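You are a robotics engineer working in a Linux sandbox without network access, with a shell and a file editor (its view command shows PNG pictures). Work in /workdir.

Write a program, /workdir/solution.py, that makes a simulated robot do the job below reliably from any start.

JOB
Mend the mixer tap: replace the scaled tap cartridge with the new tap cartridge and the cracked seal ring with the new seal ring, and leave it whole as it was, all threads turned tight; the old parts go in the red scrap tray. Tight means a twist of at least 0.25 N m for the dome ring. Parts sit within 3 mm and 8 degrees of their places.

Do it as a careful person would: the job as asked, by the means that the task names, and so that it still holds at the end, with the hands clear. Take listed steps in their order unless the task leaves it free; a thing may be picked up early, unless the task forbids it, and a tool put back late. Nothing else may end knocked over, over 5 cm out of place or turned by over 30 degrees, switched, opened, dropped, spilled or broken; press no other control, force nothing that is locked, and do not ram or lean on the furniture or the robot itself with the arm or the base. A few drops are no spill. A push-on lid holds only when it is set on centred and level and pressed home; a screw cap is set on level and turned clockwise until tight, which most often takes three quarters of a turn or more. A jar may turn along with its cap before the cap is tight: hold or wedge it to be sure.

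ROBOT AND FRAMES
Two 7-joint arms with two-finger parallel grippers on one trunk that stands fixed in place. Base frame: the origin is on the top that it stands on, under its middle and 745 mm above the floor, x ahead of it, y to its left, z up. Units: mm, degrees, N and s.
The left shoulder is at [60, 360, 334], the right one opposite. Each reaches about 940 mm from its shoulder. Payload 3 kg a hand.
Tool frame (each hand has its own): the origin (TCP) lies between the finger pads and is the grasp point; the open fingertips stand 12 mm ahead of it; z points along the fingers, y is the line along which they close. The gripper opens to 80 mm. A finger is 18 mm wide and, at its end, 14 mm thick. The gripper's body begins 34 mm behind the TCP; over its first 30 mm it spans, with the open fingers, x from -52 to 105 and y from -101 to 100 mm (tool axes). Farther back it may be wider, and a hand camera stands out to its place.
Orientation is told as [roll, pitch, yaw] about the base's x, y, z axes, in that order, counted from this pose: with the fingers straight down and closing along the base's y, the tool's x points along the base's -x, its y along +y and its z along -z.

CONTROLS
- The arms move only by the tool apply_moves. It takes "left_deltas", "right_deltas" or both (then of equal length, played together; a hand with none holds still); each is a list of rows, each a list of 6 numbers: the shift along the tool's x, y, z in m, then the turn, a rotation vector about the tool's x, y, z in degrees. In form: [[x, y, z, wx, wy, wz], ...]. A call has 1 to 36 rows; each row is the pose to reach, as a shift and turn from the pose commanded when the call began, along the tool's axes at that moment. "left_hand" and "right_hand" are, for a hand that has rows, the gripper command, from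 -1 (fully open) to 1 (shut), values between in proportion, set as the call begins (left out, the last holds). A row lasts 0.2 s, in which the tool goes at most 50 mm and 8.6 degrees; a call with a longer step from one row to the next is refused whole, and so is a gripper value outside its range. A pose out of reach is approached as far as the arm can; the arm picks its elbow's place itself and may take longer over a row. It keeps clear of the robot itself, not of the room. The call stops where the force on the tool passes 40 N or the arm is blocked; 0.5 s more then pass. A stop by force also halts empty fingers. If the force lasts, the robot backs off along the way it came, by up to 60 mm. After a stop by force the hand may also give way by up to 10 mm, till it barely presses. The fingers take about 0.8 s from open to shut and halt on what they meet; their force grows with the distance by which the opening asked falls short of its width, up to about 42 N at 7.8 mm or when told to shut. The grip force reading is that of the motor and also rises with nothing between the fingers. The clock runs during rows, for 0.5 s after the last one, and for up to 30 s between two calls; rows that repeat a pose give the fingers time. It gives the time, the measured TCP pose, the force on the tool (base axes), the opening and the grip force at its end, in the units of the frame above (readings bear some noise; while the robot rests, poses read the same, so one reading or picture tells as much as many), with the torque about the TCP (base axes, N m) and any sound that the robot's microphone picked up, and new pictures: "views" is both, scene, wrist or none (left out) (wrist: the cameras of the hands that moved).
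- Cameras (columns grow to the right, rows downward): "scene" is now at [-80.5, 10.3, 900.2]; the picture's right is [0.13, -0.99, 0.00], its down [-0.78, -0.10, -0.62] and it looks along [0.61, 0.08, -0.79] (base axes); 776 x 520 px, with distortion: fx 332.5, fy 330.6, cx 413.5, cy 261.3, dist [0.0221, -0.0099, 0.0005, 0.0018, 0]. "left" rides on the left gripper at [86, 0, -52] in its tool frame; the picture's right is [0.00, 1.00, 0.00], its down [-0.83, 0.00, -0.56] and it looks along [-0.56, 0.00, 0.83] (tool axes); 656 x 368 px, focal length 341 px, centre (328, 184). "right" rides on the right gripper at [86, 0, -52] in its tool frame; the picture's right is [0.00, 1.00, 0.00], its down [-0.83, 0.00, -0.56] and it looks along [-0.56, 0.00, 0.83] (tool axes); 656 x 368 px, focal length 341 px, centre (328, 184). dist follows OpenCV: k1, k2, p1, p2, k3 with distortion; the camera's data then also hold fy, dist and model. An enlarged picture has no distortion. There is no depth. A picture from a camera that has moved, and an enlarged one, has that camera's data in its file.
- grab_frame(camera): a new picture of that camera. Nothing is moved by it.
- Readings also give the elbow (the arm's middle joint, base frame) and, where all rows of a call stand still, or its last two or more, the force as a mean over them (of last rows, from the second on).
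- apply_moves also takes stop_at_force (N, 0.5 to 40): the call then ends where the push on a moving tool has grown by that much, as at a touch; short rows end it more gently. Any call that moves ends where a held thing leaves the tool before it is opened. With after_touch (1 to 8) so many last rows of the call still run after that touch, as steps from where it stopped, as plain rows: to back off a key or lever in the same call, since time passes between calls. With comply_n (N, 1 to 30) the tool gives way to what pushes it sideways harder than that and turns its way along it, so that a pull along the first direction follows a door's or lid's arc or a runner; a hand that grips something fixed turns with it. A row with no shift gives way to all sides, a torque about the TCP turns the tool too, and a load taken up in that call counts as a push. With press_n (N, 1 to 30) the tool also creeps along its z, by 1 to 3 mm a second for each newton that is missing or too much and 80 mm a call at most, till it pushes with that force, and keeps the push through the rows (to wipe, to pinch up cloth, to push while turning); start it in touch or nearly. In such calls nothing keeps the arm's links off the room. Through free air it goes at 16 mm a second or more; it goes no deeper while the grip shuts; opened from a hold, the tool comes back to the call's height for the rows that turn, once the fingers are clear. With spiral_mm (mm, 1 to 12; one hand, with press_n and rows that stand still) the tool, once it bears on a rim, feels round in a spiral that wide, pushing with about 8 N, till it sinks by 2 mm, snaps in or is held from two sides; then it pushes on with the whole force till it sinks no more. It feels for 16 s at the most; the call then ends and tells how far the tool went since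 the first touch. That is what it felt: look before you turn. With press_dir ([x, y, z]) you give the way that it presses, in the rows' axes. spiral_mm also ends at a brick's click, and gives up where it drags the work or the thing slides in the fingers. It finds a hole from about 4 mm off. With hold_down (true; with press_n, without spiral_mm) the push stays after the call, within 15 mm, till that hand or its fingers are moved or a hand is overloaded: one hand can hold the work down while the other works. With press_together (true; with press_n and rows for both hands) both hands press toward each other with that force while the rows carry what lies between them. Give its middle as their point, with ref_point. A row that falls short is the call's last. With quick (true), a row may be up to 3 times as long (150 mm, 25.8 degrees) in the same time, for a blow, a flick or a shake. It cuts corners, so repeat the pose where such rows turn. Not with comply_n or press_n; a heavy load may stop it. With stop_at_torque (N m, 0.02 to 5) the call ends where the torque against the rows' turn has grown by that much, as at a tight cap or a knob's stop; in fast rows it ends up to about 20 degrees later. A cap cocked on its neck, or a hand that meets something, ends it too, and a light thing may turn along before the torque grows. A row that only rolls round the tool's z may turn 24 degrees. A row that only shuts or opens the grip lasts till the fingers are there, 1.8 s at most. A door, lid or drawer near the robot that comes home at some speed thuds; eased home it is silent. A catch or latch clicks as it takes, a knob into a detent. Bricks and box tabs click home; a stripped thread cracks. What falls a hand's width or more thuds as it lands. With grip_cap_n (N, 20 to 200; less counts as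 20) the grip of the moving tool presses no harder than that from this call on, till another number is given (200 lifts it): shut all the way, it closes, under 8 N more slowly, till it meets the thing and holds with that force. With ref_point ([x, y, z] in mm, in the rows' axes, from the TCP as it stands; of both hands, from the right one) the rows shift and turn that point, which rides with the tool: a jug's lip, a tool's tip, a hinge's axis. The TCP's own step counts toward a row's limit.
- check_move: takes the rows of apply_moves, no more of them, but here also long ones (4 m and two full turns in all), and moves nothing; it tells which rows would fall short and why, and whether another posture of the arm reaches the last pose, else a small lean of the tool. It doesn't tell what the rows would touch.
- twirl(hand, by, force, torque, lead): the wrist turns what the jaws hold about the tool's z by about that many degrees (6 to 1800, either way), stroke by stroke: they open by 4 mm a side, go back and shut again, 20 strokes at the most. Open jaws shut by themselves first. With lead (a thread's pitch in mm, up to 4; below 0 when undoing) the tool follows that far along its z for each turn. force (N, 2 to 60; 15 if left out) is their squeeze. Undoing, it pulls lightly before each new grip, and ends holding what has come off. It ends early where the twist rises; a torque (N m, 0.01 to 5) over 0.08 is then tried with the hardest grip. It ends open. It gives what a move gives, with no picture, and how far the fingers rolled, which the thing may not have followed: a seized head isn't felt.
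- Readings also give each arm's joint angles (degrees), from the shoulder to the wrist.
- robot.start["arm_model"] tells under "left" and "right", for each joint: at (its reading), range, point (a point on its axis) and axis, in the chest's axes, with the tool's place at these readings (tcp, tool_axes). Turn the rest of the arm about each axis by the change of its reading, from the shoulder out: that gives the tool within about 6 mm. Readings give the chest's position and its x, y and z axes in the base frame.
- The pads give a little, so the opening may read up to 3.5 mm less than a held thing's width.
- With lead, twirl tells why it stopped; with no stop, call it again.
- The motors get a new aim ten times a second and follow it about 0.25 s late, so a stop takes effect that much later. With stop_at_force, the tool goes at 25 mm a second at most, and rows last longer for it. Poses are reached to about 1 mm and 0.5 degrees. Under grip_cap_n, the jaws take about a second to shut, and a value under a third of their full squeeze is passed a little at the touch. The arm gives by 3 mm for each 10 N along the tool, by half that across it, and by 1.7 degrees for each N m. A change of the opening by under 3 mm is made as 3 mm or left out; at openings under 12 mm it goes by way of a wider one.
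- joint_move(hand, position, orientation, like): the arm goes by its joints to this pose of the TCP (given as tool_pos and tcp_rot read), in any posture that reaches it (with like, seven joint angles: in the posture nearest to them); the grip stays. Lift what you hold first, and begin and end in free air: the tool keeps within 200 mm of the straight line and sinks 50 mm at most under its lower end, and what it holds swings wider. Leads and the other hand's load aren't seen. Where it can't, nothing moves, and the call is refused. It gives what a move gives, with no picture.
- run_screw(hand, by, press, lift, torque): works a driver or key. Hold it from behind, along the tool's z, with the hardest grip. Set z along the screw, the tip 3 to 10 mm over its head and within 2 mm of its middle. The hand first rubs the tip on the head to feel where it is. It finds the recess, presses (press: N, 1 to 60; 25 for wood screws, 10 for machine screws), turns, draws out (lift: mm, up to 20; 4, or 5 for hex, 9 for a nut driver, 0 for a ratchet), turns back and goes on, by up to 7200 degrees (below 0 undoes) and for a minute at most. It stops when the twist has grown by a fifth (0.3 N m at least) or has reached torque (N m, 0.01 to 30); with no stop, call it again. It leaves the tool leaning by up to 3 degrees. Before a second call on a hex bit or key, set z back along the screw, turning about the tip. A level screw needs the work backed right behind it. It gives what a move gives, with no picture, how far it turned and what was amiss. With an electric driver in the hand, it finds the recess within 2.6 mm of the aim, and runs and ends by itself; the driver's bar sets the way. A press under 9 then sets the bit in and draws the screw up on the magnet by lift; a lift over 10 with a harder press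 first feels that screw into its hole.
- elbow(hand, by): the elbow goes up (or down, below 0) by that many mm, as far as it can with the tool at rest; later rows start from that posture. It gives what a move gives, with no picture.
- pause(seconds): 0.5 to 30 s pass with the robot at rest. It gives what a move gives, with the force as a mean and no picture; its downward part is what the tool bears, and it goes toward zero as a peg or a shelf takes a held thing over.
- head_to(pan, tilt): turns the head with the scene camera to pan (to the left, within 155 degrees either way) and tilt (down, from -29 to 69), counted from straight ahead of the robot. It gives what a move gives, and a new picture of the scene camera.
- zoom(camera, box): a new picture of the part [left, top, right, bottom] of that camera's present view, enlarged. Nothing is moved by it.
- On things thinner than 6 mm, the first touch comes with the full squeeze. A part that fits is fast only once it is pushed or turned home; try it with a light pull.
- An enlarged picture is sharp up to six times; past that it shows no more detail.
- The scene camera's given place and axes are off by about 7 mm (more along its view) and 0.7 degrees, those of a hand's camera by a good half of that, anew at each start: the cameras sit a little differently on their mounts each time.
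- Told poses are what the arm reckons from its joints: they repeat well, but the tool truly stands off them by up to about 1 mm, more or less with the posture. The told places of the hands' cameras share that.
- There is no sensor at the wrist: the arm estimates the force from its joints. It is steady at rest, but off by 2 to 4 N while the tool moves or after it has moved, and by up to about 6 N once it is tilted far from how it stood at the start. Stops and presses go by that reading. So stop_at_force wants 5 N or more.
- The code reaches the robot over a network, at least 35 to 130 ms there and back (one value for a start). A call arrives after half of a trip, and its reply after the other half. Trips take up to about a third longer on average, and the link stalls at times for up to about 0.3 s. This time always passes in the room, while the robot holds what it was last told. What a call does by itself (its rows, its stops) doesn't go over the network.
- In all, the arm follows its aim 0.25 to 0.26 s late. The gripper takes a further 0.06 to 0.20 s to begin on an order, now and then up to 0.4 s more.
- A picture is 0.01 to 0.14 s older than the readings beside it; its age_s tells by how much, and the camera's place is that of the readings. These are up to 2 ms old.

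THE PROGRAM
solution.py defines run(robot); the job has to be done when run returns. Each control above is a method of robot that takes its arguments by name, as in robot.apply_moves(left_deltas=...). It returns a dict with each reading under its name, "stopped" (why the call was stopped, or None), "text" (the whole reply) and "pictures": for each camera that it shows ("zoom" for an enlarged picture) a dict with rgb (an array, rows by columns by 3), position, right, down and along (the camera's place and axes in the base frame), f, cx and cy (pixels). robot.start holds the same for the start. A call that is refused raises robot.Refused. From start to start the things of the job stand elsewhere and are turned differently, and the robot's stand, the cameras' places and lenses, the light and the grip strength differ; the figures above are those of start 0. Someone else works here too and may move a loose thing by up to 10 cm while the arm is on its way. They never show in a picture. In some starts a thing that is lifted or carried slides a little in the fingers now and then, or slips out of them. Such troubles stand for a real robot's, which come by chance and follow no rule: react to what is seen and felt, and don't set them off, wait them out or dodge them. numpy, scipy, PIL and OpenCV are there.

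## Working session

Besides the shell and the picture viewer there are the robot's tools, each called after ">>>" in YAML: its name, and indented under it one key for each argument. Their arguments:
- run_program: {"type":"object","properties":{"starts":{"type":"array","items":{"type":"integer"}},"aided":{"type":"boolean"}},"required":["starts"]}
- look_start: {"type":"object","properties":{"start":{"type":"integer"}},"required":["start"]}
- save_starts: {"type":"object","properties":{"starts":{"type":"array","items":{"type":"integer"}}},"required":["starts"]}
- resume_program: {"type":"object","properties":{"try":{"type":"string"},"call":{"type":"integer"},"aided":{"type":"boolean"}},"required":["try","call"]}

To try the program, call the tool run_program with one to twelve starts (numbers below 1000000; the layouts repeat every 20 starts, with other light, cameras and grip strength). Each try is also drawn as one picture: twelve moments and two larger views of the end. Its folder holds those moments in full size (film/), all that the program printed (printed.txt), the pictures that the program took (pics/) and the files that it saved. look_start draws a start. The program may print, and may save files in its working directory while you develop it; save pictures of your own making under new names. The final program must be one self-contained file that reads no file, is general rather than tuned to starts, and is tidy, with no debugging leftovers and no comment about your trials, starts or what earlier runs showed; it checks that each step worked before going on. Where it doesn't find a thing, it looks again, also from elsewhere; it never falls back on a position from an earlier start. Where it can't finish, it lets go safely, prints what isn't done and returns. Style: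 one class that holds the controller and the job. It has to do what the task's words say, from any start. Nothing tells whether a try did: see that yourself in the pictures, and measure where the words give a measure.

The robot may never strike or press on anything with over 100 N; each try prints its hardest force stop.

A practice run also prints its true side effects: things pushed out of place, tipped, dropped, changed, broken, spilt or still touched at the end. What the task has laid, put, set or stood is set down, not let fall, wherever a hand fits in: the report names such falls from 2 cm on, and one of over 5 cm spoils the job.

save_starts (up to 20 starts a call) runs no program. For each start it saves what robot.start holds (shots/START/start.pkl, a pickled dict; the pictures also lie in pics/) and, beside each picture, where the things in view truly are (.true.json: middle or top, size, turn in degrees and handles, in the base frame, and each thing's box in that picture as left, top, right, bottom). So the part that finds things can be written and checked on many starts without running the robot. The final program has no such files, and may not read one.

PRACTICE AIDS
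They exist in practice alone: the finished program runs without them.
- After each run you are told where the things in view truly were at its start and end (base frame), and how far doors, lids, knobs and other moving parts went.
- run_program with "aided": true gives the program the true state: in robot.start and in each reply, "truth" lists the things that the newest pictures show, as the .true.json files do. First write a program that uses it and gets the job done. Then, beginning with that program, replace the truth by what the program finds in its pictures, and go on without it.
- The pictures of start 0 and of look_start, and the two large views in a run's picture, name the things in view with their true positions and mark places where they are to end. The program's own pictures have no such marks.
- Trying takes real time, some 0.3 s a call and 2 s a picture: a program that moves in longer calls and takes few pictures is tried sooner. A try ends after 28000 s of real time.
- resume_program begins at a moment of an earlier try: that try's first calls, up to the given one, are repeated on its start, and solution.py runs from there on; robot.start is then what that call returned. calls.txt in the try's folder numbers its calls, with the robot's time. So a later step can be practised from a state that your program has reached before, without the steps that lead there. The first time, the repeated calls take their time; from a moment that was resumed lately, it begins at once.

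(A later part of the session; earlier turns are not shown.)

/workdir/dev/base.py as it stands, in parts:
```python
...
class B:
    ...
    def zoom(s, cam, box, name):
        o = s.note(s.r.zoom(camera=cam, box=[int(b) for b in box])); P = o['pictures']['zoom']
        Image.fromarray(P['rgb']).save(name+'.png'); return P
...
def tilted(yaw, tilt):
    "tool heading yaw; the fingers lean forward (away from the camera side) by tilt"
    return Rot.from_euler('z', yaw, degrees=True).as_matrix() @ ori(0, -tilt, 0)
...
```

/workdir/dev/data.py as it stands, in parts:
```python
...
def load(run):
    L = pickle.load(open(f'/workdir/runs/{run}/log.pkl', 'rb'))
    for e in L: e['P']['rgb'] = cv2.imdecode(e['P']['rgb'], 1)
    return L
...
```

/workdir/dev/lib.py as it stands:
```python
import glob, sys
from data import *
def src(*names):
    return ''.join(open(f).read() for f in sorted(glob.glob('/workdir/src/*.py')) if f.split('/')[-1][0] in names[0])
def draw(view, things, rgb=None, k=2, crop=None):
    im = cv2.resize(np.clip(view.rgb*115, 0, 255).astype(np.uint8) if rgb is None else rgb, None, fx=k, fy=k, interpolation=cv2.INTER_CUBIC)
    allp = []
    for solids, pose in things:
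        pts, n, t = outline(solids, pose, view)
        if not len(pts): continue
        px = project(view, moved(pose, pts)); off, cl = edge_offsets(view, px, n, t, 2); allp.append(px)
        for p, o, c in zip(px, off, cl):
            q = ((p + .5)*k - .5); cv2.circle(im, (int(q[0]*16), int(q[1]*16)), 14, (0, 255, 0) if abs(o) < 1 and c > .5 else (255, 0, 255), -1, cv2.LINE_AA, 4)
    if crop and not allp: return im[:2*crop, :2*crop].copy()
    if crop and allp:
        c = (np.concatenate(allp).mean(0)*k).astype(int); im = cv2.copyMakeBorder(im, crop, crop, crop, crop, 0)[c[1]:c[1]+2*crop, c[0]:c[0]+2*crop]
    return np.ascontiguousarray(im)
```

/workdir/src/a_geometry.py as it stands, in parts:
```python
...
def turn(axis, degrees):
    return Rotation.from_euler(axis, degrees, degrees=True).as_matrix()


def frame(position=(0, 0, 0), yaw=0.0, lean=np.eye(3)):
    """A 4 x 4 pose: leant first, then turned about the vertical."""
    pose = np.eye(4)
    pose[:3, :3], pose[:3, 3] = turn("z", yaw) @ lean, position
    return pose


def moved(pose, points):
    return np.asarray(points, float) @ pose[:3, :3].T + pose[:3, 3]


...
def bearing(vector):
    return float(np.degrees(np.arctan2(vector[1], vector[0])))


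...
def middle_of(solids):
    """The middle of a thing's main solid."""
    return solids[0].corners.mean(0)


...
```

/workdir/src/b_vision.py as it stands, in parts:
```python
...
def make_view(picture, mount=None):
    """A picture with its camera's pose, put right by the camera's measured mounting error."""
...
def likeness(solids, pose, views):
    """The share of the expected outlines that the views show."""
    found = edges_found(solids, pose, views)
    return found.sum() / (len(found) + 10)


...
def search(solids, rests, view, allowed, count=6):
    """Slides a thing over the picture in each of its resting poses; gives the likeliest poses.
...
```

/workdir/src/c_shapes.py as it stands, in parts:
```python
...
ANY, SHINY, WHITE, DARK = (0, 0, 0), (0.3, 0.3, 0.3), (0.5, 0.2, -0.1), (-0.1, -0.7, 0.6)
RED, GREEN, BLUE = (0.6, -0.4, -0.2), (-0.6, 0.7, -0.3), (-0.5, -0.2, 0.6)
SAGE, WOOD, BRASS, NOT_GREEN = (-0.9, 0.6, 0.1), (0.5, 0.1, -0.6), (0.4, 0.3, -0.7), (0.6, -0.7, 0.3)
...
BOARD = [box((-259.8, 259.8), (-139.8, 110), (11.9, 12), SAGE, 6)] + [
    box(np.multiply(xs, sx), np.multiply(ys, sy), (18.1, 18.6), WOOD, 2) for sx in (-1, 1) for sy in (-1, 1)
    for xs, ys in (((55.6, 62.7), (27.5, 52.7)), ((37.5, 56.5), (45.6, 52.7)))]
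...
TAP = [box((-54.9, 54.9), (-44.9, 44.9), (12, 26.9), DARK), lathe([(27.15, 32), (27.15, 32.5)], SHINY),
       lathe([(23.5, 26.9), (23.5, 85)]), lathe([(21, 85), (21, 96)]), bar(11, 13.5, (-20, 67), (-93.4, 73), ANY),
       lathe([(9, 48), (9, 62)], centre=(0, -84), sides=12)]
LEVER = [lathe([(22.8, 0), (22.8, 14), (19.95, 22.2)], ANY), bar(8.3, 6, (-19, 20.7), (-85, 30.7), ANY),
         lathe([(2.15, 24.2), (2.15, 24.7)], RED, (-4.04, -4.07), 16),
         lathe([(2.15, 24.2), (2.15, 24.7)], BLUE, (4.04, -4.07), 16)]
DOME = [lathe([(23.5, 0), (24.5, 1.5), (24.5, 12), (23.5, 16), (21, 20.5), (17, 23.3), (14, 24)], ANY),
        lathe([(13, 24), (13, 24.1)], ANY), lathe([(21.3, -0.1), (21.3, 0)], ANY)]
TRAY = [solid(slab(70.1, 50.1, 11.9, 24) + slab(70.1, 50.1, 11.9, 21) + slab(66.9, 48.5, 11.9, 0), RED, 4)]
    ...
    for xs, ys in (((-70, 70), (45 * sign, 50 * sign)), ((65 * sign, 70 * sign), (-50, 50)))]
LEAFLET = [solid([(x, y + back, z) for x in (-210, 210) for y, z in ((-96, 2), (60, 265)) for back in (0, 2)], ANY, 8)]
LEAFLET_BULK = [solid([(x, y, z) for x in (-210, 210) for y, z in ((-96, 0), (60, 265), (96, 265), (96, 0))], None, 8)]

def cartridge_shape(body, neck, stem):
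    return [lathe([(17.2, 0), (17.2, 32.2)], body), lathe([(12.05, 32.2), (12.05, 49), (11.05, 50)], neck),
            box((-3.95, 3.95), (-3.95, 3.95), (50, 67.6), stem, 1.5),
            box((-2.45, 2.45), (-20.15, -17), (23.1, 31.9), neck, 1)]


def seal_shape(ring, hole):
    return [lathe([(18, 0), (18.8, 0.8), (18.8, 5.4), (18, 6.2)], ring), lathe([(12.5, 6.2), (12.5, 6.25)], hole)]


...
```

View /workdir/v.png

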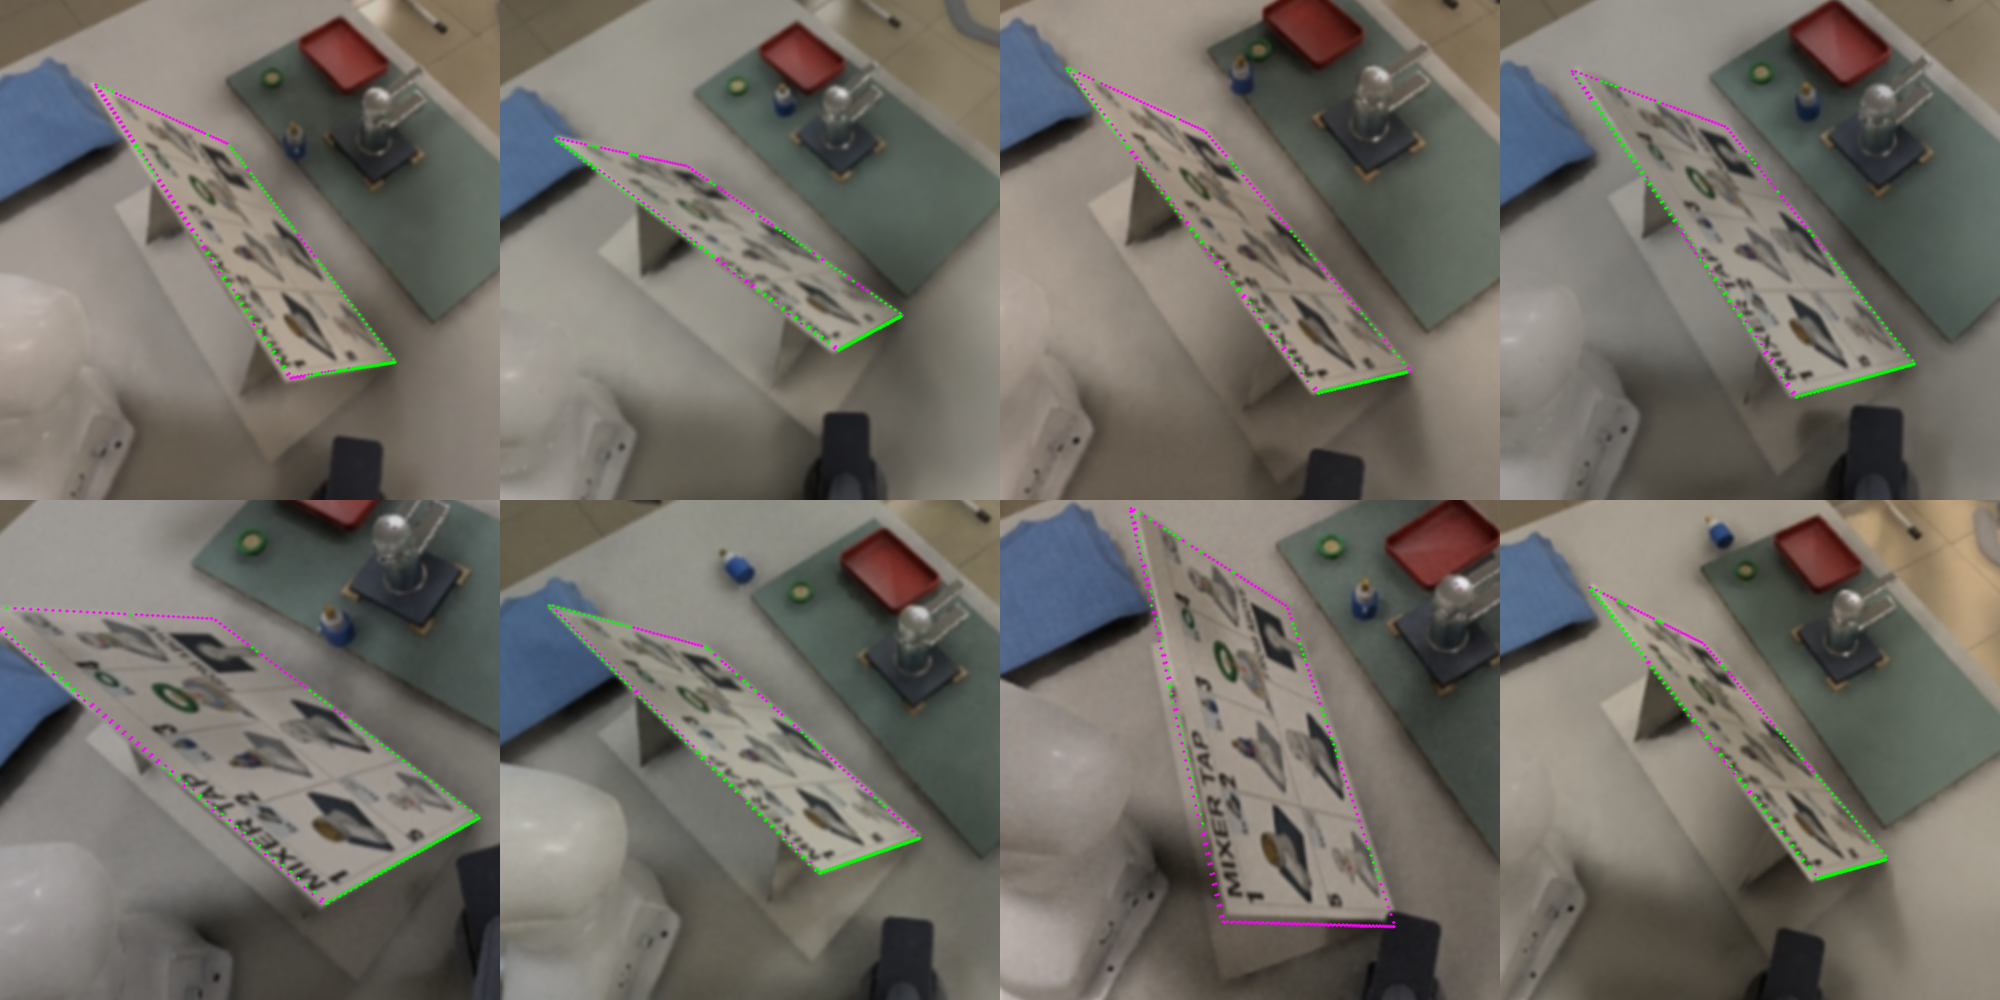

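```bash
cd /workdir; sed -i 's/((-96, 2), (60, 265))/((-94, 2), (53, 265))/; s/((-96, 0), (60, 265), (96, 265), (96, 0))/((-96, 0), (53, 265), (96, 265), (96, 0))/' src/c_shapes.py; cd dev; cat >> lib.py <<'E'
def undist(P):
    P=dict(P); K=np.array([[P['f'],0,P['cx']-.5],[0,P['fy'],P['cy']-.5],[0,0,1]]); N=K.copy(); N[1,1]=P['f']
    P['rgb']=cv2.undistort(P['rgb'],K,np.array(P['dist'],float),None,N); return P
E
cat > t2.py <<'E'
exec(open('lib.py').read()); exec(src('abc'))
import pickle,time
C=pickle.load(open('cal.pkl','rb'))
CART=cartridge_shape(BLUE,WHITE,BRASS); SEAL=seal_shape(GREEN,NOT_GREEN)
LY=frame((0,0,17.2),0,turn('x',-90))
ims=[]
for s,S in C.items():
    T=S['T']; tap=S['tap']; v=make_view(undist(load(f'024_start{s}')[0]['P']))
    fit(BOARD+TAP,tap,[v],np.zeros(6),(10,6,4,3,2),[4,4,6,.5,.5,.5])
    H=[make_view(*S['views']['right',k]) for k in('high45','high135')]
    near=lambda p:np.linalg.norm(p[...,:2]-tap[:2,3],axis=-1)<450
    t0=time.time(); c=search(LEAFLET,[frame(yaw=y) for y in range(0,360,4)],v,near,8)
    f=[fit(LEAFLET,p,[v]+H,[10,10,0,0,0,4],(12,8,5,3,2)) for p in c]; sc=[likeness(LEAFLET,p,[v]+H) for p in f]; p=f[int(np.argmax(sc))]; t=T['mixer tap leaflet']
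    print(s,'leaf',round(time.time()-t0,1),(p[:2,3]-t['centre'][:2]).round(1),round(bearing(p[:3,0])-t['yaw'],1),np.round(sc,2))
    for nm,M,rests in (('scrap tray',TRAY,[frame((0,0,12),y) for y in range(0,180,8)]),('seal ring',SEAL,[frame((0,0,14))]),('tap cartridge',CART,[frame((0,0,12),y) for y in(0,30,60)]+[frame((0,0,6),y)@LY for y in range(0,360,15)])):
        out=[]
        for w in H+[v]:
            t0=time.time(); w.screens=[(TAP,tap),(LEVER,tap@frame((0,0,115))),(DOME,tap@frame((0,0,86)))]
            c=search(M,rests,w,near); f=[fit(M,p,[w],[5,5,5,0,0,8],(5,3,2)) for p in c]; sc=[likeness(M,p,[w]) for p in f]; p=f[int(np.argmax(sc))]
            mid=moved(p,[0,0,34 if M is CART else 0]); e=np.linalg.norm(mid[:2]-T[nm]['centre'][:2])
            other=max([x for x,q in zip(sc,f) if np.linalg.norm(moved(q,middle_of(M))-moved(p,middle_of(M)))>30]+[0])
            out.append(f'{time.time()-t0:.1f}s err {e:.0f} up {p[2,2]:.0f} {max(sc):.2f}/{other:.2f}')
        print('   ',nm[:9],' | '.join(out))
E
python3 t2.py
```

```text
0 leaf 2.6 [-5.2 -0.8] 1.2 [0.59 0.6  0.21 0.26 0.2  0.26 0.21 0.27]
    scrap tra 1.4s err 2 up 1 0.86/0.00 | 1.5s err 346 up 1 0.19/0.16 | 0.7s err 5 up 1 0.73/0.00
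    seal ring 0.2s err 2 up 1 0.62/0.28 | 0.2s err 3 up 1 0.64/0.35 | 0.3s err 8 up 1 0.49/0.26
    tap cartr 2.3s err 0 up 1 0.62/0.26 | 2.3s err 0 up 1 0.64/0.26 | 1.3s err 1 up 1 0.72/0.00
1 leaf 2.8 [1.3 0.1] 0.9 [0.58 0.21 0.23 0.19 0.23 0.29 0.27 0.24]
    scrap tra 1.5s err 0 up 1 0.85/0.00 | 1.5s err 350 up 1 0.20/0.19 | 0.7s err 4 up 1 0.57/0.00
    seal ring 0.2s err 3 up 1 0.65/0.33 | 0.2s err 4 up 1 0.62/0.37 | 0.3s err 8 up 1 0.48/0.25
    tap cartr 2.1s err 2 up 1 0.86/0.20 | 2.1s err 2 up 1 0.86/0.34 | 1.3s err 6 up 1 0.70/0.00
3 leaf 3.3 [ 0.9 -0.8] 0.6 [0.53 0.26 0.26 0.25 0.19 0.38 0.21 0.43]
    scrap tra 1.7s err 1 up 1 0.84/0.00 | 1.6s err 1 up 1 0.81/0.18 | 0.8s err 5 up 1 0.68/0.00
    seal ring 0.2s err 3 up 1 0.56/0.26 | 0.2s err 3 up 1 0.54/0.34 | 0.3s err 2 up 1 0.48/0.28
    tap cartr 2.2s err 2 up 1 0.62/0.18 | 2.2s err 0 up 1 0.56/0.24 | 1.3s err 3 up 1 0.72/0.00
5 leaf 2.6 [ 1.8 -1.5] 1.2 [0.61 0.28 0.24 0.31 0.28 0.22 0.28 0.25]
    scrap tra 1.5s err 1 up 1 0.86/0.00 | 1.5s err 193 up 1 0.24/0.22 | 0.6s err 8 up 1 0.72/0.00
    seal ring 0.2s err 6 up 1 0.65/0.26 | 0.2s err 4 up 1 0.64/0.32 | 0.3s err 1 up 1 0.62/0.28
    tap cartr 2.1s err 1 up 1 0.66/0.26 | 2.3s err 1 up 1 0.62/0.24 | 1.3s err 2 up 1 0.72/0.00
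7 leaf 3.8 [0.4 0.1] 0.5 [0.67 0.67 0.32 0.35 0.35 0.31 0.26 0.32]
    scrap tra 1.6s err 0 up 1 0.84/0.32 | 1.5s err 179 up 1 0.30/0.19 | 0.8s err 3 up 1 0.56/0.00
    seal ring 0.2s err 5 up 1 0.63/0.31 | 0.2s err 3 up 1 0.64/0.39 | 0.3s err 4 up 1 0.50/0.33
    tap cartr 2.3s err 7 up 0 0.45/0.34 | 2.3s err 5 up 0 0.47/0.35 | 1.2s err 4 up 0 0.55/0.00
8 leaf 3.8 [-1.5  2. ] 4.3 [0.3  0.31 0.33 0.29 0.15 0.17 0.24 0.36]
    scrap tra 1.5s err 1 up 1 0.78/0.00 | 1.4s err 390 up 1 0.21/0.17 | 0.8s err 1 up 1 0.63/0.00
    seal ring 0.2s err 5 up 1 0.60/0.32 | 0.2s err 5 up 1 0.62/0.35 | 0.2s err 5 up 1 0.64/0.29
    tap cartr 2.2s err 2 up 1 0.66/0.24 | 2.4s err 2 up 1 0.67/0.28 | 1.4s err 3 up 1 0.68/0.00
10 leaf 3.7 [1.  1.9] 0.1 [0.33 0.31 0.21 0.32 0.59 0.25 0.2  0.3 ]
    scrap tra 1.5s err 1 up 1 0.84/0.00 | 1.4s err 1 up 1 0.79/0.00 | 0.8s err 5 up 1 0.72/0.00
    seal ring 0.2s err 5 up 1 0.61/0.37 | 0.2s err 5 up 1 0.67/0.41 | 0.3s err 3 up 1 0.52/0.27
    tap cartr 2.2s err 3 up 1 0.68/0.00 | 2.2s err 4 up 1 0.63/0.28 | 1.4s err 1 up 1 0.61/0.00
11 leaf 3.9 [ 0.2 -1.2] 0.1 [0.22 0.58 0.32 0.41 0.32 0.31 0.28 0.33]
    scrap tra 1.5s err 0 up 1 0.85/0.00 | 1.5s err 348 up 1 0.18/0.17 | 0.9s err 7 up 1 0.81/0.00
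    seal ring 0.2s err 5 up 1 0.61/0.27 | 0.2s err 4 up 1 0.54/0.32 | 0.2s err 6 up 1 0.59/0.27
    tap cartr 2.1s err 7 up 0 0.43/0.22 | 2.3s err 404 up 0 0.27/0.25 | 1.7s err 2 up 0 0.58/0.00
12 leaf 3.1 [-1.8  0.2] 0.0 [0.23 0.63 0.22 0.21 0.23 0.43 0.23 0.27]
    scrap tra 1.7s err 2 up 1 0.84/0.00 | 1.6s err 354 up 1 0.17/0.17 | 0.8s err 10 up 1 0.78/0.00
    seal ring 0.2s err 5 up 1 0.56/0.25 | 0.2s err 5 up 1 0.59/0.30 | 0.3s err 4 up 1 0.50/0.31
    tap cartr 2.4s err 4 up 0 0.41/0.25 | 2.3s err 4 up 0 0.41/0.27 | 1.2s err 6 up 0 0.59/0.00
13 leaf 4.0 [ 0.7 -0.7] -0.2 [0.23 0.28 0.28 0.64 0.32 0.24 0.18 0.31]
    scrap tra 1.5s err 1 up 1 0.84/0.00 | 1.4s err 12 up 1 0.25/0.24 | 0.8s err 4 up 1 0.77/0.00
    seal ring 0.2s err 6 up 1 0.61/0.24 | 0.2s err 4 up 1 0.62/0.32 | 0.2s err 3 up 1 0.59/0.26
    tap cartr 2.1s err 1 up 1 0.73/0.35 | 2.2s err 1 up 1 0.65/0.25 | 1.5s err 2 up 1 0.67/0.26
14 leaf 3.7 [2.4 1.1] 0.2 [0.39 0.4  0.37 0.36 0.4  0.61 0.25 0.36]
    scrap tra 1.3s err 1 up 1 0.84/0.00 | 1.3s err 346 up 1 0.19/0.13 | 0.8s err 6 up 1 0.77/0.00
    seal ring 0.2s err 5 up 1 0.64/0.25 | 0.2s err 3 up 1 0.65/0.34 | 0.2s err 6 up 1 0.60/0.24
    tap cartr 2.0s err 0 up 1 0.69/0.20 | 2.0s err 1 up 1 0.64/0.24 | 1.4s err 2 up 1 0.74/0.00
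19 leaf 2.6 [ 3.2 -0.7] 0.6 [0.61 0.62 0.2  0.27 0.27 0.35 0.36 0.26]
    scrap tra 1.4s err 1 up 1 0.84/0.00 | 1.4s err 349 up 1 0.19/0.16 | 0.6s err 8 up 1 0.78/0.00
    seal ring 0.2s err 4 up 1 0.56/0.29 | 0.2s err 4 up 1 0.62/0.36 | 0.2s err 3 up 1 0.47/0.27
    tap cartr 2.0s err 2 up 1 0.80/0.30 | 2.0s err 2 up 1 0.86/0.27 | 1.1s err 1 up 1 0.63/0.00
```

```bash
cd /workdir; cat > dev/e11.py <<'E'
def run(robot):
    b = B(robot)
    def chk(h, p, R):
        p0, Ra = b.cmd[h]
        row = [float(v) for v in np.r_[Ra.T @ (np.array(p) - p0)/1000, Rot.from_matrix(Ra.T @ R).as_rotvec(degrees=True)]]
        return robot.check_move(**{h + '_deltas': [row]})
    print(chk('right', [500, 0, 200], tilted(45, 0)))
    print(chk('right', [900, 300, 30], tilted(45, 0)))
    for r in (780, 790, 800, 805, 810):
        print(r, chk('right', [60 + r*.7071, -360 + r*.7071, 30], tilted(90, 0))['text'][:150])
    for yaw in range(-170, 180, 30):
        print(yaw, chk('left', [620, 290, 46], tilted(yaw, -60))['text'][:200])
    o = robot.zoom(camera='scene', box=[0, 0, 776, 520]); P = o['pictures']['zoom']; print({k: (v.shape if k == 'rgb' else v) for k, v in P.items()}, o.keys())
    o = robot.pause(seconds=0.5); print(o.keys(), repr(o['stopped']))
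    print(robot.start['arm_model']['right'])
E
cat dev/base.py dev/e11.py > solution.py
```

```text
(no output)
```

>>> run_program:
  starts: [7]
  aided: true

```text
start 7: the program ran to its end; ended at 2 s after 21 calls; force stops 0; side effects: none; picture: runs/025_start7/film.png
truly, at the start (base frame, mm): tap cartridge middle [590.0, 318.0, 18.0], turned -42.0 degrees; seal ring middle [541.0, 202.0, 23.0], turned 45.0 degrees; dome ring middle [431.0, 21.0, 98.0], turned 45.0 degrees; tap lever middle [454.0, -2.0, 131.0], turned 45.0 degrees; red scrap tray top [593.0, 69.0, 16.0], turned -134.0 degrees; mixer tap leaflet middle [240.0, 217.0, 133.0], turned 53.0 degrees; tap body middle [450.0, 2.0, 54.0], turned 45.0 degrees; scrap tray middle [593.0, 69.0, 25.0], turned -134.0 degrees; mixer tap board middle [442.0, 11.0, 11.0], turned 45.0 degrees; blue pyjama top middle [350.0, 582.0, 39.0], its own corners (two of the hem, then the upper outer ends) [[538.0, 566.0, 2.0], [334.0, 769.0, 2.0], [316.0, 647.0, 47.0], [410.0, 546.0, 47.0]], the middle of its top edge [420.0, 654.0, 47.0], 43% lying open
truly, at the end (base frame, mm): tap cartridge middle [590.0, 318.0, 18.0], turned -42.0 degrees; seal ring middle [541.0, 202.0, 23.0], turned 45.0 degrees; dome ring middle [431.0, 21.0, 98.0], turned 45.0 degrees; tap lever middle [454.0, -2.0, 131.0], turned 45.0 degrees; red scrap tray top [593.0, 69.0, 16.0], turned -134.0 degrees; mixer tap leaflet middle [240.0, 217.0, 133.0], turned 53.0 degrees; tap body middle [450.0, 2.0, 54.0], turned 45.0 degrees; scrap tray middle [593.0, 69.0, 25.0], turned -134.0 degrees; mixer tap board middle [442.0, 11.0, 11.0], turned 45.0 degrees; blue pyjama top middle [350.0, 582.0, 39.0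], its own corners (two of the hem, then the upper outer ends) [[538.0, 566.0, 2.0], [334.0, 769.0, 2.0], [316.0, 647.0, 47.0], [410.0, 546.0, 47.0]], the middle of its top edge [420.0, 654.0, 47.0], 43% lying open
ers': [[182.0, 618.0, 14.0], [392.0, 411.0, 16.0], [538.0, 566.0, 2.0], [334.0, 769.0, 2.0]], 'top_z': 56.0, 'own_corners': [[538.0, 566.0, 2.0], [334.0, 769.0, 2.0], [316.0, 647.0, 47.0], [410.0, 546.0, 47.0]], 'lies_open': 0.43, 'neck': [420.0, 654.0, 47.0]}], 'pictures': {}}
780 every row is in reach
790 every row is in reach
800 every row is in reach
805 right hand would fall short: row 1 (row 1: the arm is stretched; short by 6.0 mm and 1.0 degrees; no clear posture reaches the last pose from here; it
810 right hand would fall short: row 1 (row 1: the arm is stretched; short by 15.0 mm and 2.0 degrees; no clear posture reaches the last pose from here; i
-170 every row is in reach
-140 every row is in reach
-110 every row is in reach
-80 every row is in reach
-50 every row is in reach
-20 every row is in reach
10 every row is in reach
40 every row is in reach
70 every row is in reach
100 every row is in reach
130 every row is in reach
160 every row is in reach
{'position': array([-83.5,   7.7, 896. ]), 'right': array([ 0.0991, -0.9951,  0.    ]), 'down': array([-0.8145, -0.0811, -0.5744]), 'along': array([ 0.5716,  0.0569, -0.8186]), 'f': 349.0, 'cx': 414.2, 'cy': 261.5, 'age_s': 0.019, 'rgb': (519, 776, 3)} dict_keys(['stopped', 'text', '0.99 times; it has an f, cx and cy of its own', 'truth', 'pictures'])
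dict_keys(['stopped', 'text', 'clock', 'left_tool_pos', 'left_tcp_rot', 'left_wrist_force', 'left_mean force', 'left_ft_torque', 'left_grip_width', 'left_grip_force', 'left_joint angles', 'left_elbow', 'right_tool_pos', 'right_tcp_rot', 'right_wrist_force', 'right_mean force', 'right_ft_torque', 'right_grip_width', 'right_grip_force', 'right_joint angles', 'right_elbow', 'chest position', 'chest axes', 'head pan, tilt', 'truth', 'pictures']) None
{'at': [15.44, 9.57, 4.49, 99.93, -0.76, 70.61, 20.16], 'range': [[-164.0, 164.0], [-99.0, 99.0], [-164.0, 164.0], [6.0, 174.0], [-164.0, 164.0], [-33.0, 179.0], [-209.0, 119.0]], 'point': [[60.0, -360.0, 0.0], [60.0, -360.0, 0.0], [110.7, -346.0, 311.6], [187.1, -318.2, 298.0], [553.2, -185.1, 247.7], [553.2, -185.1, 247.7], [635.7, -154.9, 140.6]], 'axis': [[0.0, 0.0, 1.0], [-0.2663, 0.9639, 0.0], [0.1603, 0.0443, 0.9861], [-0.3399, 0.9404, 0.013], [0.8851, 0.3246, -0.3334], [-0.3441, 0.9389, 0.0005], [-0.0015, -0.0001, -1.0]], 'slides': [False, False, False, False, False, False, False], 'tcp': [635.5, -154.9, 40.6], 'tool_axes': [[-1.0, 0.0006, 0.0015], [0.0006, 1.0, -0.0001], [-0.0015, -0.0001, -1.0]]}
```

```bash
cd /workdir; head -2 runs/025_start7/printed.txt | cut -c1-700; cat runs/020_start2/printed.txt | cut -c1-200 | head -60; sed -n 1,60p dev/e7.py
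```

```text
{'stopped': None, 'text': 'every row is in reach', 'every row is in reach': '', 'truth': [{'name': 'tap cartridge', 'centre': [590.0, 318.0, 18.0], 'size': [35.0, 38.0, 68.0], 'yaw': -42.0, 'tilt': 90, 'foot_top_z': [-7.0, 44.0]}, {'name': 'seal ring', 'centre': [541.0, 202.0, 23.0], 'size': [37.0, 37.0, 6.0], 'yaw': 45.0, 'tilt': 0, 'foot_top_z': [20.0, 26.0]}, {'name': 'dome ring', 'centre': [431.0, 21.0, 98.0], 'size': [49.0, 49.0, 24.0], 'yaw': 45.0, 'tilt': 0, 'foot_top_z': [86.0, 110.0]}, {'name': 'tap lever', 'centre': [454.0, -2.0, 131.0], 'size': [45.0, 110.0, 32.0], 'yaw': 45.0, 'tilt': 0, 'foot_top_z': [115.0, 147.0]}, {'name': 'red scrap tray', 'top': [593.0, 69.0, 16.0], 'size':
{'stopped': None, 'text': 'right hand would fall short: row 1 (row 1: the arm is stretched; short by 352.0 mm and 25.0 degrees; no clear posture reaches the last pose from here)', 'right hand would fall short': 'row 1 (row 1: the arm is stretched; short by 352.0 mm and 25.0 degrees; no clear posture reaches the last pose from here)', 'truth': [{'name': 'tap cartridge', 'centre': [590.0, 318.0, 18.0], 'size': [35.0, 38.0, 68.0], 'yaw': -42.0, 'tilt': 90, 'foot_top_z': [-7.0, 44.0]}, {'name': 'seal ring', 'centre': [541.0, 202.0, 23.0], 'size': [37.0, 37.0, 6.0], 'yaw': 45.0, 'tilt': 0, 'foot_top_z': [20.0, 26.0]}, {'name': 'dome ring', 'centre': [431.0, 21.0, 98.0], 'size': [49.0, 49.0, 24.0]
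   STOP 266.7 stopped in row 8 (right hand): the force on the tool passed its limit at 40 N (the reading
grip 268.7 p [351.8, -60.1, 24.4] yaw 45.1 F [1.2, 0.8, -0.9] w 44.6  [329.0, -83.0, 28.0] -45.0 0
over 274.4 p [432.0, 20.6, 164.1] yaw 134.8 F [0.0, -0.8, -0.4] w 44.5  [455.0, -3.0, 168.0] 44.0 0
near 275.9 p [432.2, 20.6, 147.4] yaw 135.2 F [2.1, -1.1, -1.4] w 44.5  [456.0, -3.0, 151.0] 45.0 0
   STOP 278.1 stopped in row 6 (right hand): the force on the tool changed by as much as was asked; the 
touch 278.1 p [431.7, 20.3, 141.7] yaw 135.2 F [1.3, -0.8, 0.1] w 44.5  [455.0, -3.0, 145.0] 45.0 0
push 279.5 p [431.7, 20.3, 141.7] yaw 135.2 F [0.2, -2.2, 4.7] w 44.5  [455.0, -3.0, 145.0] 45.0 0
push 281.0 p [431.6, 20.3, 141.6] yaw 135.2 F [-0.6, -3.1, 6.8] w 44.5  [455.0, -3.0, 145.0] 45.0 0
push 282.4 p [431.7, 20.4, 136.0] yaw 135.2 F [-0.1, 0.4, -1.4] w 44.5  [455.0, -3.0, 139.0] 45.0 0
push 283.9 p [431.6, 20.4, 133.8] yaw 135.2 F [2.8, 0.6, -2.1] w 44.5  [455.0, -3.0, 137.0] 45.0 0
push 285.3 p [431.4, 20.3, 132.0] yaw 135.2 F [1.8, 1.6, -1.2] w 44.5  [455.0, -3.0, 135.0] 45.0 0
push 286.7 p [431.3, 20.7, 130.0] yaw 135.2 F [2.7, 0.9, -0.4] w 44.5  [455.0, -3.0, 133.0] 45.0 0
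push 288.2 p [431.5, 20.4, 128.8] yaw 135.2 F [-0.2, 2.7, 1.7] w 44.3  [455.0, -3.0, 132.0] 45.0 0
push 289.6 p [431.5, 20.4, 128.8] yaw 135.2 F [-1.4, 1.5, 5.5] w 44.3  [455.0, -3.0, 132.0] 45.0 0
relax 290.6 p [431.4, 20.5, 128.8] yaw 135.2 F [0.7, 0.4, 1.8] w 44.3  [455.0, -3.0, 132.0] 45.0 0
pull 292.3 p [431.5, 19.9, 131.3] yaw 135.2 F [-0.1, 2.4, 0.7] w 44.3  [455.0, -4.0, 134.0] 45.0 0
back 293.9 p [431.4, 20.5, 129.8] yaw 135.2 F [-1.4, 1.5, 0.1] w 44.3  [455.0, -3.0, 133.0] 45.0 0
end 296.1 p [433.2, 19.3, 190.9] yaw 135.2 F [-0.2, -0.2, -0.5] w 70.2  [455.0, -3.0, 132.0] 45.0 0
def run(robot):
    b = B(robot); h = 'right'
    A = np.array([431.3, 20.8, 0])
    go = lambda *a, **k: b.go(h, *a, **k)
    def st(tag):
        o = b.last
        print(tag, o['clock'], 'p', o[h+'_tool_pos'], 'yaw', o[h+'_tcp_rot'][2], 'F', o[h+'_wrist_force'], 'Tz', o[h+'_ft_torque'][2], 'w', o[h+'_grip_width'], o.get('heard') or '', b.T['dome ring']['centre'][2], b.T['dome ring']['yaw'], b.T['tap body']['yaw'], b.T['mixer tap board']['yaw'])
    def roll(deg, dz=0., per=23., **kw):
        n = int(np.ceil(abs(deg)/per))
        rows = [[0, 0, dz*k/n/1000, 0, 0, deg*k/n] for k in range(1, n+1)]
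        o = b.note(robot.apply_moves(right_deltas=rows, views='wrist', **kw))
        if o['stopped']: print('   STOP', o['stopped'][:100])
        b.sync(h); return o
    st('begin')
    for k in range(6):
        o = roll(240, dz=1.0, per=15, stop_at_torque=0.55); st('cw a')
        if o['stopped']: break
        z = b.pose(h)[0][2]
        go(grip=60); roll(-240); go(A + z*Z, tilted(225, 0)); go(grip=0); st('regrip')
    for k in range(8):
        o = roll(3, per=1); st('more')
        if abs(b.last[h+'_ft_torque'][2]) > 1.0: break
    go(grip=60); go(A + 170*Z); b.pic(h, 'e0'); st('end')
```

```bash
cd /workdir; for r in 016 017 018; do echo == $r; cut -c1-220 runs/${r}_start2/printed.txt | head -50; done; cat dev/e6.py | head -70
```

```text
== 016
== z 31 cmd 35.2 163.6 z 30.9 w 35.5 g 1.4
    164.7 z 30.9 w 35.5 g 1.9
    165.8 z 30.9 w 35.5 g 1.7
  up 167.2 z 42.7 w 35.4 g 0.4
   TRUE seal ring {'centre': [541.0, 201.0, 33.0], 'yaw': 45.0, 'tilt': 0}
== z 31 cmd 33 172.3 z 31.2 w 34.2 g 14.3
    173.5 z 31.2 w 34.2 g 14.2
    174.6 z 31.2 w 34.2 g 14.2
   STOP 175.8 stopped in row 4 (right hand): the held thing left the tool; the commanded pose is now the
  up 175.8 z 41.3 w 31.8 g 1.7
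   TRUE seal ring {'centre': [542.0, 201.0, 32.0], 'yaw': 46.0, 'tilt': 4}
== z 27 cmd 34 180.6 z 26.9 w 34.7 g 4.9
    181.8 z 26.9 w 34.7 g 4.8
    182.9 z 26.9 w 34.7 g 5.3
   STOP 183.9 stopped in row 4 (right hand): the held thing left the tool; the commanded pose is now the
  up 183.9 z 35.7 w 33.9 g 1.0
   TRUE seal ring {'centre': [542.0, 200.0, 29.0], 'yaw': 45.0, 'tilt': 2}
== z 31 cmd 31 189.4 z 31.4 w 32.0 g 5.8
    190.6 z 31.3 w 32.0 g 5.9
    191.7 z 31.3 w 32.0 g 5.8
   STOP 192.9 stopped in row 4 (right hand): the held thing left the tool; the commanded pose is now the
  up 192.9 z 41.7 w 22.7 g 7.5
   TRUE seal ring {'centre': [539.0, 200.0, 26.0], 'yaw': 60.0, 'tilt': 1}
== z 27 cmd 35.8 197.8 z 26.7 w 36.2 g 1.6
    199.0 z 26.8 w 36.2 g 1.5
    200.1 z 26.5 w 35.5 g 0.0
  up 201.5 z 38.8 w 35.8 g 1.4
   TRUE seal ring {'centre': [540.0, 201.0, 33.0], 'yaw': 60.0, 'tilt': 1}
== z 27 cmd 33 206.1 z 27.1 w 34.1 g 7.0
    207.2 z 27.0 w 34.1 g 6.6
    208.3 z 26.9 w 34.1 g 6.3
   STOP 209.5 stopped in row 4 (right hand): the held thing left the tool; the commanded pose is now the
  up 209.5 z 37.6 w 33.0 g 0.3
   TRUE seal ring {'centre': [541.0, 200.0, 31.0], 'yaw': 60.0, 'tilt': 1}
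== 017
grip 163.9 z 30.0 w 35.8 g 2.6
up 165.3 z 44.7 w 35.4 g 0.8
   TRUE seal ring {'centre': [541.0, 201.0, 151.0], 'yaw': 48.0, 'tilt': 3}
   TRUE seal ring {'centre': [432.0, 20.0, 151.0], 'yaw': 3.0, 'tilt': 2}
   TRUE tap cartridge {'centre': [432.0, 20.0, 98.0], 'yaw': 45.0, 'tilt': 0}
 t 173.0 p [431.3, 20.7, 127.8] yaw 135.1 F [2.3, -0.3, 0.9] w 37.0 g 7.7 
   TRUE seal ring {'centre': [432.0, 20.0, 120.0], 'yaw': 3.0, 'tilt': 2}
 t 174.9 p [430.9, 20.9, 119.1] yaw 135.0 F [1.7, -0.1, 0.1] w 37.1 g 15.2 
   TRUE seal ring {'centre': [431.0, 20.0, 111.0], 'yaw': 4.0, 'tilt': 14}
   STOP 176.9 stopped in row 5 (right hand): the force on the tool changed by as much as was asked; the 
seal on t 176.9 p [431.3, 21.1, 117.3] yaw 135.1 F [0.6, -0.5, -1.8] w 37.1 g 14.7 
   TRUE seal ring {'centre': [432.0, 20.0, 109.0], 'yaw': 4.0, 'tilt': 14}
   TRUE seal ring {'centre': [432.0, 20.0, 109.0], 'yaw': 4.0, 'tilt': 13}
   TRUE tap cartridge {'centre': [433.0, 19.0, 98.0], 'yaw': 44.0, 'tilt': 0}
dome t 186.8 p [407.0, -118.9, 24.2] yaw 45.0 F [0.6, -1.0, 3.0] w 49.0 g 48.6 
   TRUE dome ring {'centre': [432.0, 18.0, 165.0], 'yaw': -139.0, 'tilt': 1}
   STOP 200.8 stopped in row 15 (right hand): the force on the tool changed by as much as was asked; the
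down t 200.8 p [431.1, 21.8, 102.4] yaw -135.1 F [1.2, 3.8, 0.0] w 48.6 g 47.1 
   TRUE dome ring {'centre': [431.0, 21.0, 103.0], 'yaw': -136.0, 'tilt': 0}
   TRUE seal ring {'centre': [431.0, 21.0, 99.0], 'yaw': 5.0, 'tilt': 0}
== 018
begin 200.6 p [431.2, 22.0, 102.6] yaw -135.0 F [-2.4, 2.9, 8.4] Tz 0.22 w 48.6  [431.0, 21.0, 103.0] -136.0 45.0 45.0
cw a 202.7 p [431.1, 20.6, 102.1] yaw 105.1 F [-0.7, 3.4, 1.1] Tz -0.01 w 48.6  [431.0, 21.0, 102.0] 104.0 45.0 45.0
cw b 205.7 p [430.1, 21.5, 101.7] yaw -14.8 F [-4.7, 2.7, 3.9] Tz 0.16 w 48.6  [432.0, 21.0, 102.0] -16.0 45.0 45.0
regrip 212.4 p [431.0, 21.4, 100.9] yaw -135.1 F [0.7, 2.9, -0.8] Tz -0.05 w 49.1  [432.0, 21.0, 102.0] -16.0 45.0 45.0
   STOP stopped in row 6 (right hand): the torque grew by the amount asked; the commanded pose is now the me
cw a 215.8 p [431.0, 20.9, 100.4] yaw 117.0 F [0.1, 0.4, 1.1] Tz 0.08 w 49.1  [432.0, 21.0, 101.0] -124.0 45.0 45.0
rest 216.9 p [431.0, 20.9, 100.5] yaw 117.0 F [0.3, 0.0, 0.7] Tz 0.06 w 49.1  [432.0, 21.0, 101.0] -124.0 45.0 45.0
more 217.9 p [431.0, 20.9, 100.4] yaw 115.1 F [-0.8, 0.3, -0.4] Tz 0.07 w 49.1  [432.0, 21.0, 101.0] -126.0 45.0 45.0
rest 219.1 p [431.0, 20.9, 100.4] yaw 115.1 F [-0.7, 0.3, -0.4] Tz 0.09 w 49.1  [432.0, 21.0, 101.0] -126.0 45.0 45.0
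more 220.1 p [431.0, 20.9, 100.4] yaw 113.0 F [0.9, 0.4, 0.0] Tz 0.14 w 49.1  [432.0, 21.0, 101.0] -128.0 45.0 45.0
rest 221.2 p [431.0, 20.9, 100.4] yaw 113.0 F [1.0, 0.5, -0.1] Tz 0.13 w 49.1  [432.0, 21.0, 101.0] -128.0 45.0 45.0
more 222.3 p [430.9, 20.9, 100.4] yaw 110.9 F [0.3, 0.3, 0.0] Tz 0.18 w 49.1  [432.0, 21.0, 101.0] -130.0 45.0 45.0
rest 223.4 p [431.0, 20.9, 100.6] yaw 110.9 F [0.4, 0.4, -0.1] Tz 0.18 w 49.1  [432.0, 21.0, 101.0] -130.0 45.0 45.0
more 224.4 p [431.0, 20.9, 100.6] yaw 109.1 F [0.6, 1.2, 0.1] Tz 0.01 w 49.1  [432.0, 21.0, 101.0] -132.0 45.0 45.0
rest 225.5 p [431.0, 20.9, 100.6] yaw 109.1 F [0.6, 1.3, 0.0] Tz 0.0 w 49.1  [432.0, 21.0, 101.0] -132.0 45.0 45.0
more 226.5 p [431.0, 20.9, 100.6] yaw 106.9 F [0.4, 1.7, 0.4] Tz 0.15 w 49.1  [432.0, 21.0, 101.0] -134.0 45.0 45.0
end 228.6 p [430.9, 20.3, 170.5] yaw 106.9 F [0.3, 0.1, -2.3] Tz 0.06 w 60.2  [432.0, 21.0, 101.0] -134.0 45.0 45.0
def run(robot):
    b = B(robot); h = 'right'
    S = np.array([541, 201.3, 0.]); A = np.array([431.8, 20.3, 0])
    go = lambda *a, **k: b.go(h, *a, **k)
    def wg(tag):
        print(tag, b.last['clock'], 'z', b.pose(h)[0][2], 'w', b.last[h+'_grip_width'], 'g', b.last[h+'_grip_force'])
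    go(S + 30*Z); b.pic(h, 's0'); go(grip=35.4); wg('grip')
    go(S + 45*Z, step=4); wg('up'); go(S + 160*Z, step=15); tr(b, 'seal ring')
    go(A + 160*Z, tilted(135, 0), step=15); b.pic(h, 's1'); tr(b, 'seal ring', 'tap cartridge')
    go(A + 128*Z, step=8); b.show(h); b.pic(h, 's2'); tr(b, 'seal ring')
    go(A + 119*Z, step=2, stop_at_force=12); b.show(h); b.pic(h, 's3'); tr(b, 'seal ring')
    go(A + 109*Z, step=2, stop_at_force=12); b.show(h, 'seal on'); b.pic(h, 's4'); tr(b, 'seal ring')
    go(grip=50); go(A + 170*Z); b.pic(h, 's5'); tr(b, 'seal ring', 'tap cartridge')
    D = np.array([406.6, -118.4, 0])
    go(D + 170*Z, tilted(45, 0), grip=66); go(D + 24*Z, step=20); b.pic(h, 'd0'); go(grip=0); b.show(h, 'dome')
    go(D + 165*Z, step=15); go(A + 165*Z, tilted(225, 0), step=15); b.pic(h, 'd1'); tr(b, 'dome ring')
    go(A + 128*Z, step=8); b.pic(h, 'd2')
    go(A + 98*Z, step=2, stop_at_force=10); b.show(h, 'down'); b.pic(h, 'd3'); tr(b, 'dome ring', 'seal ring')
```

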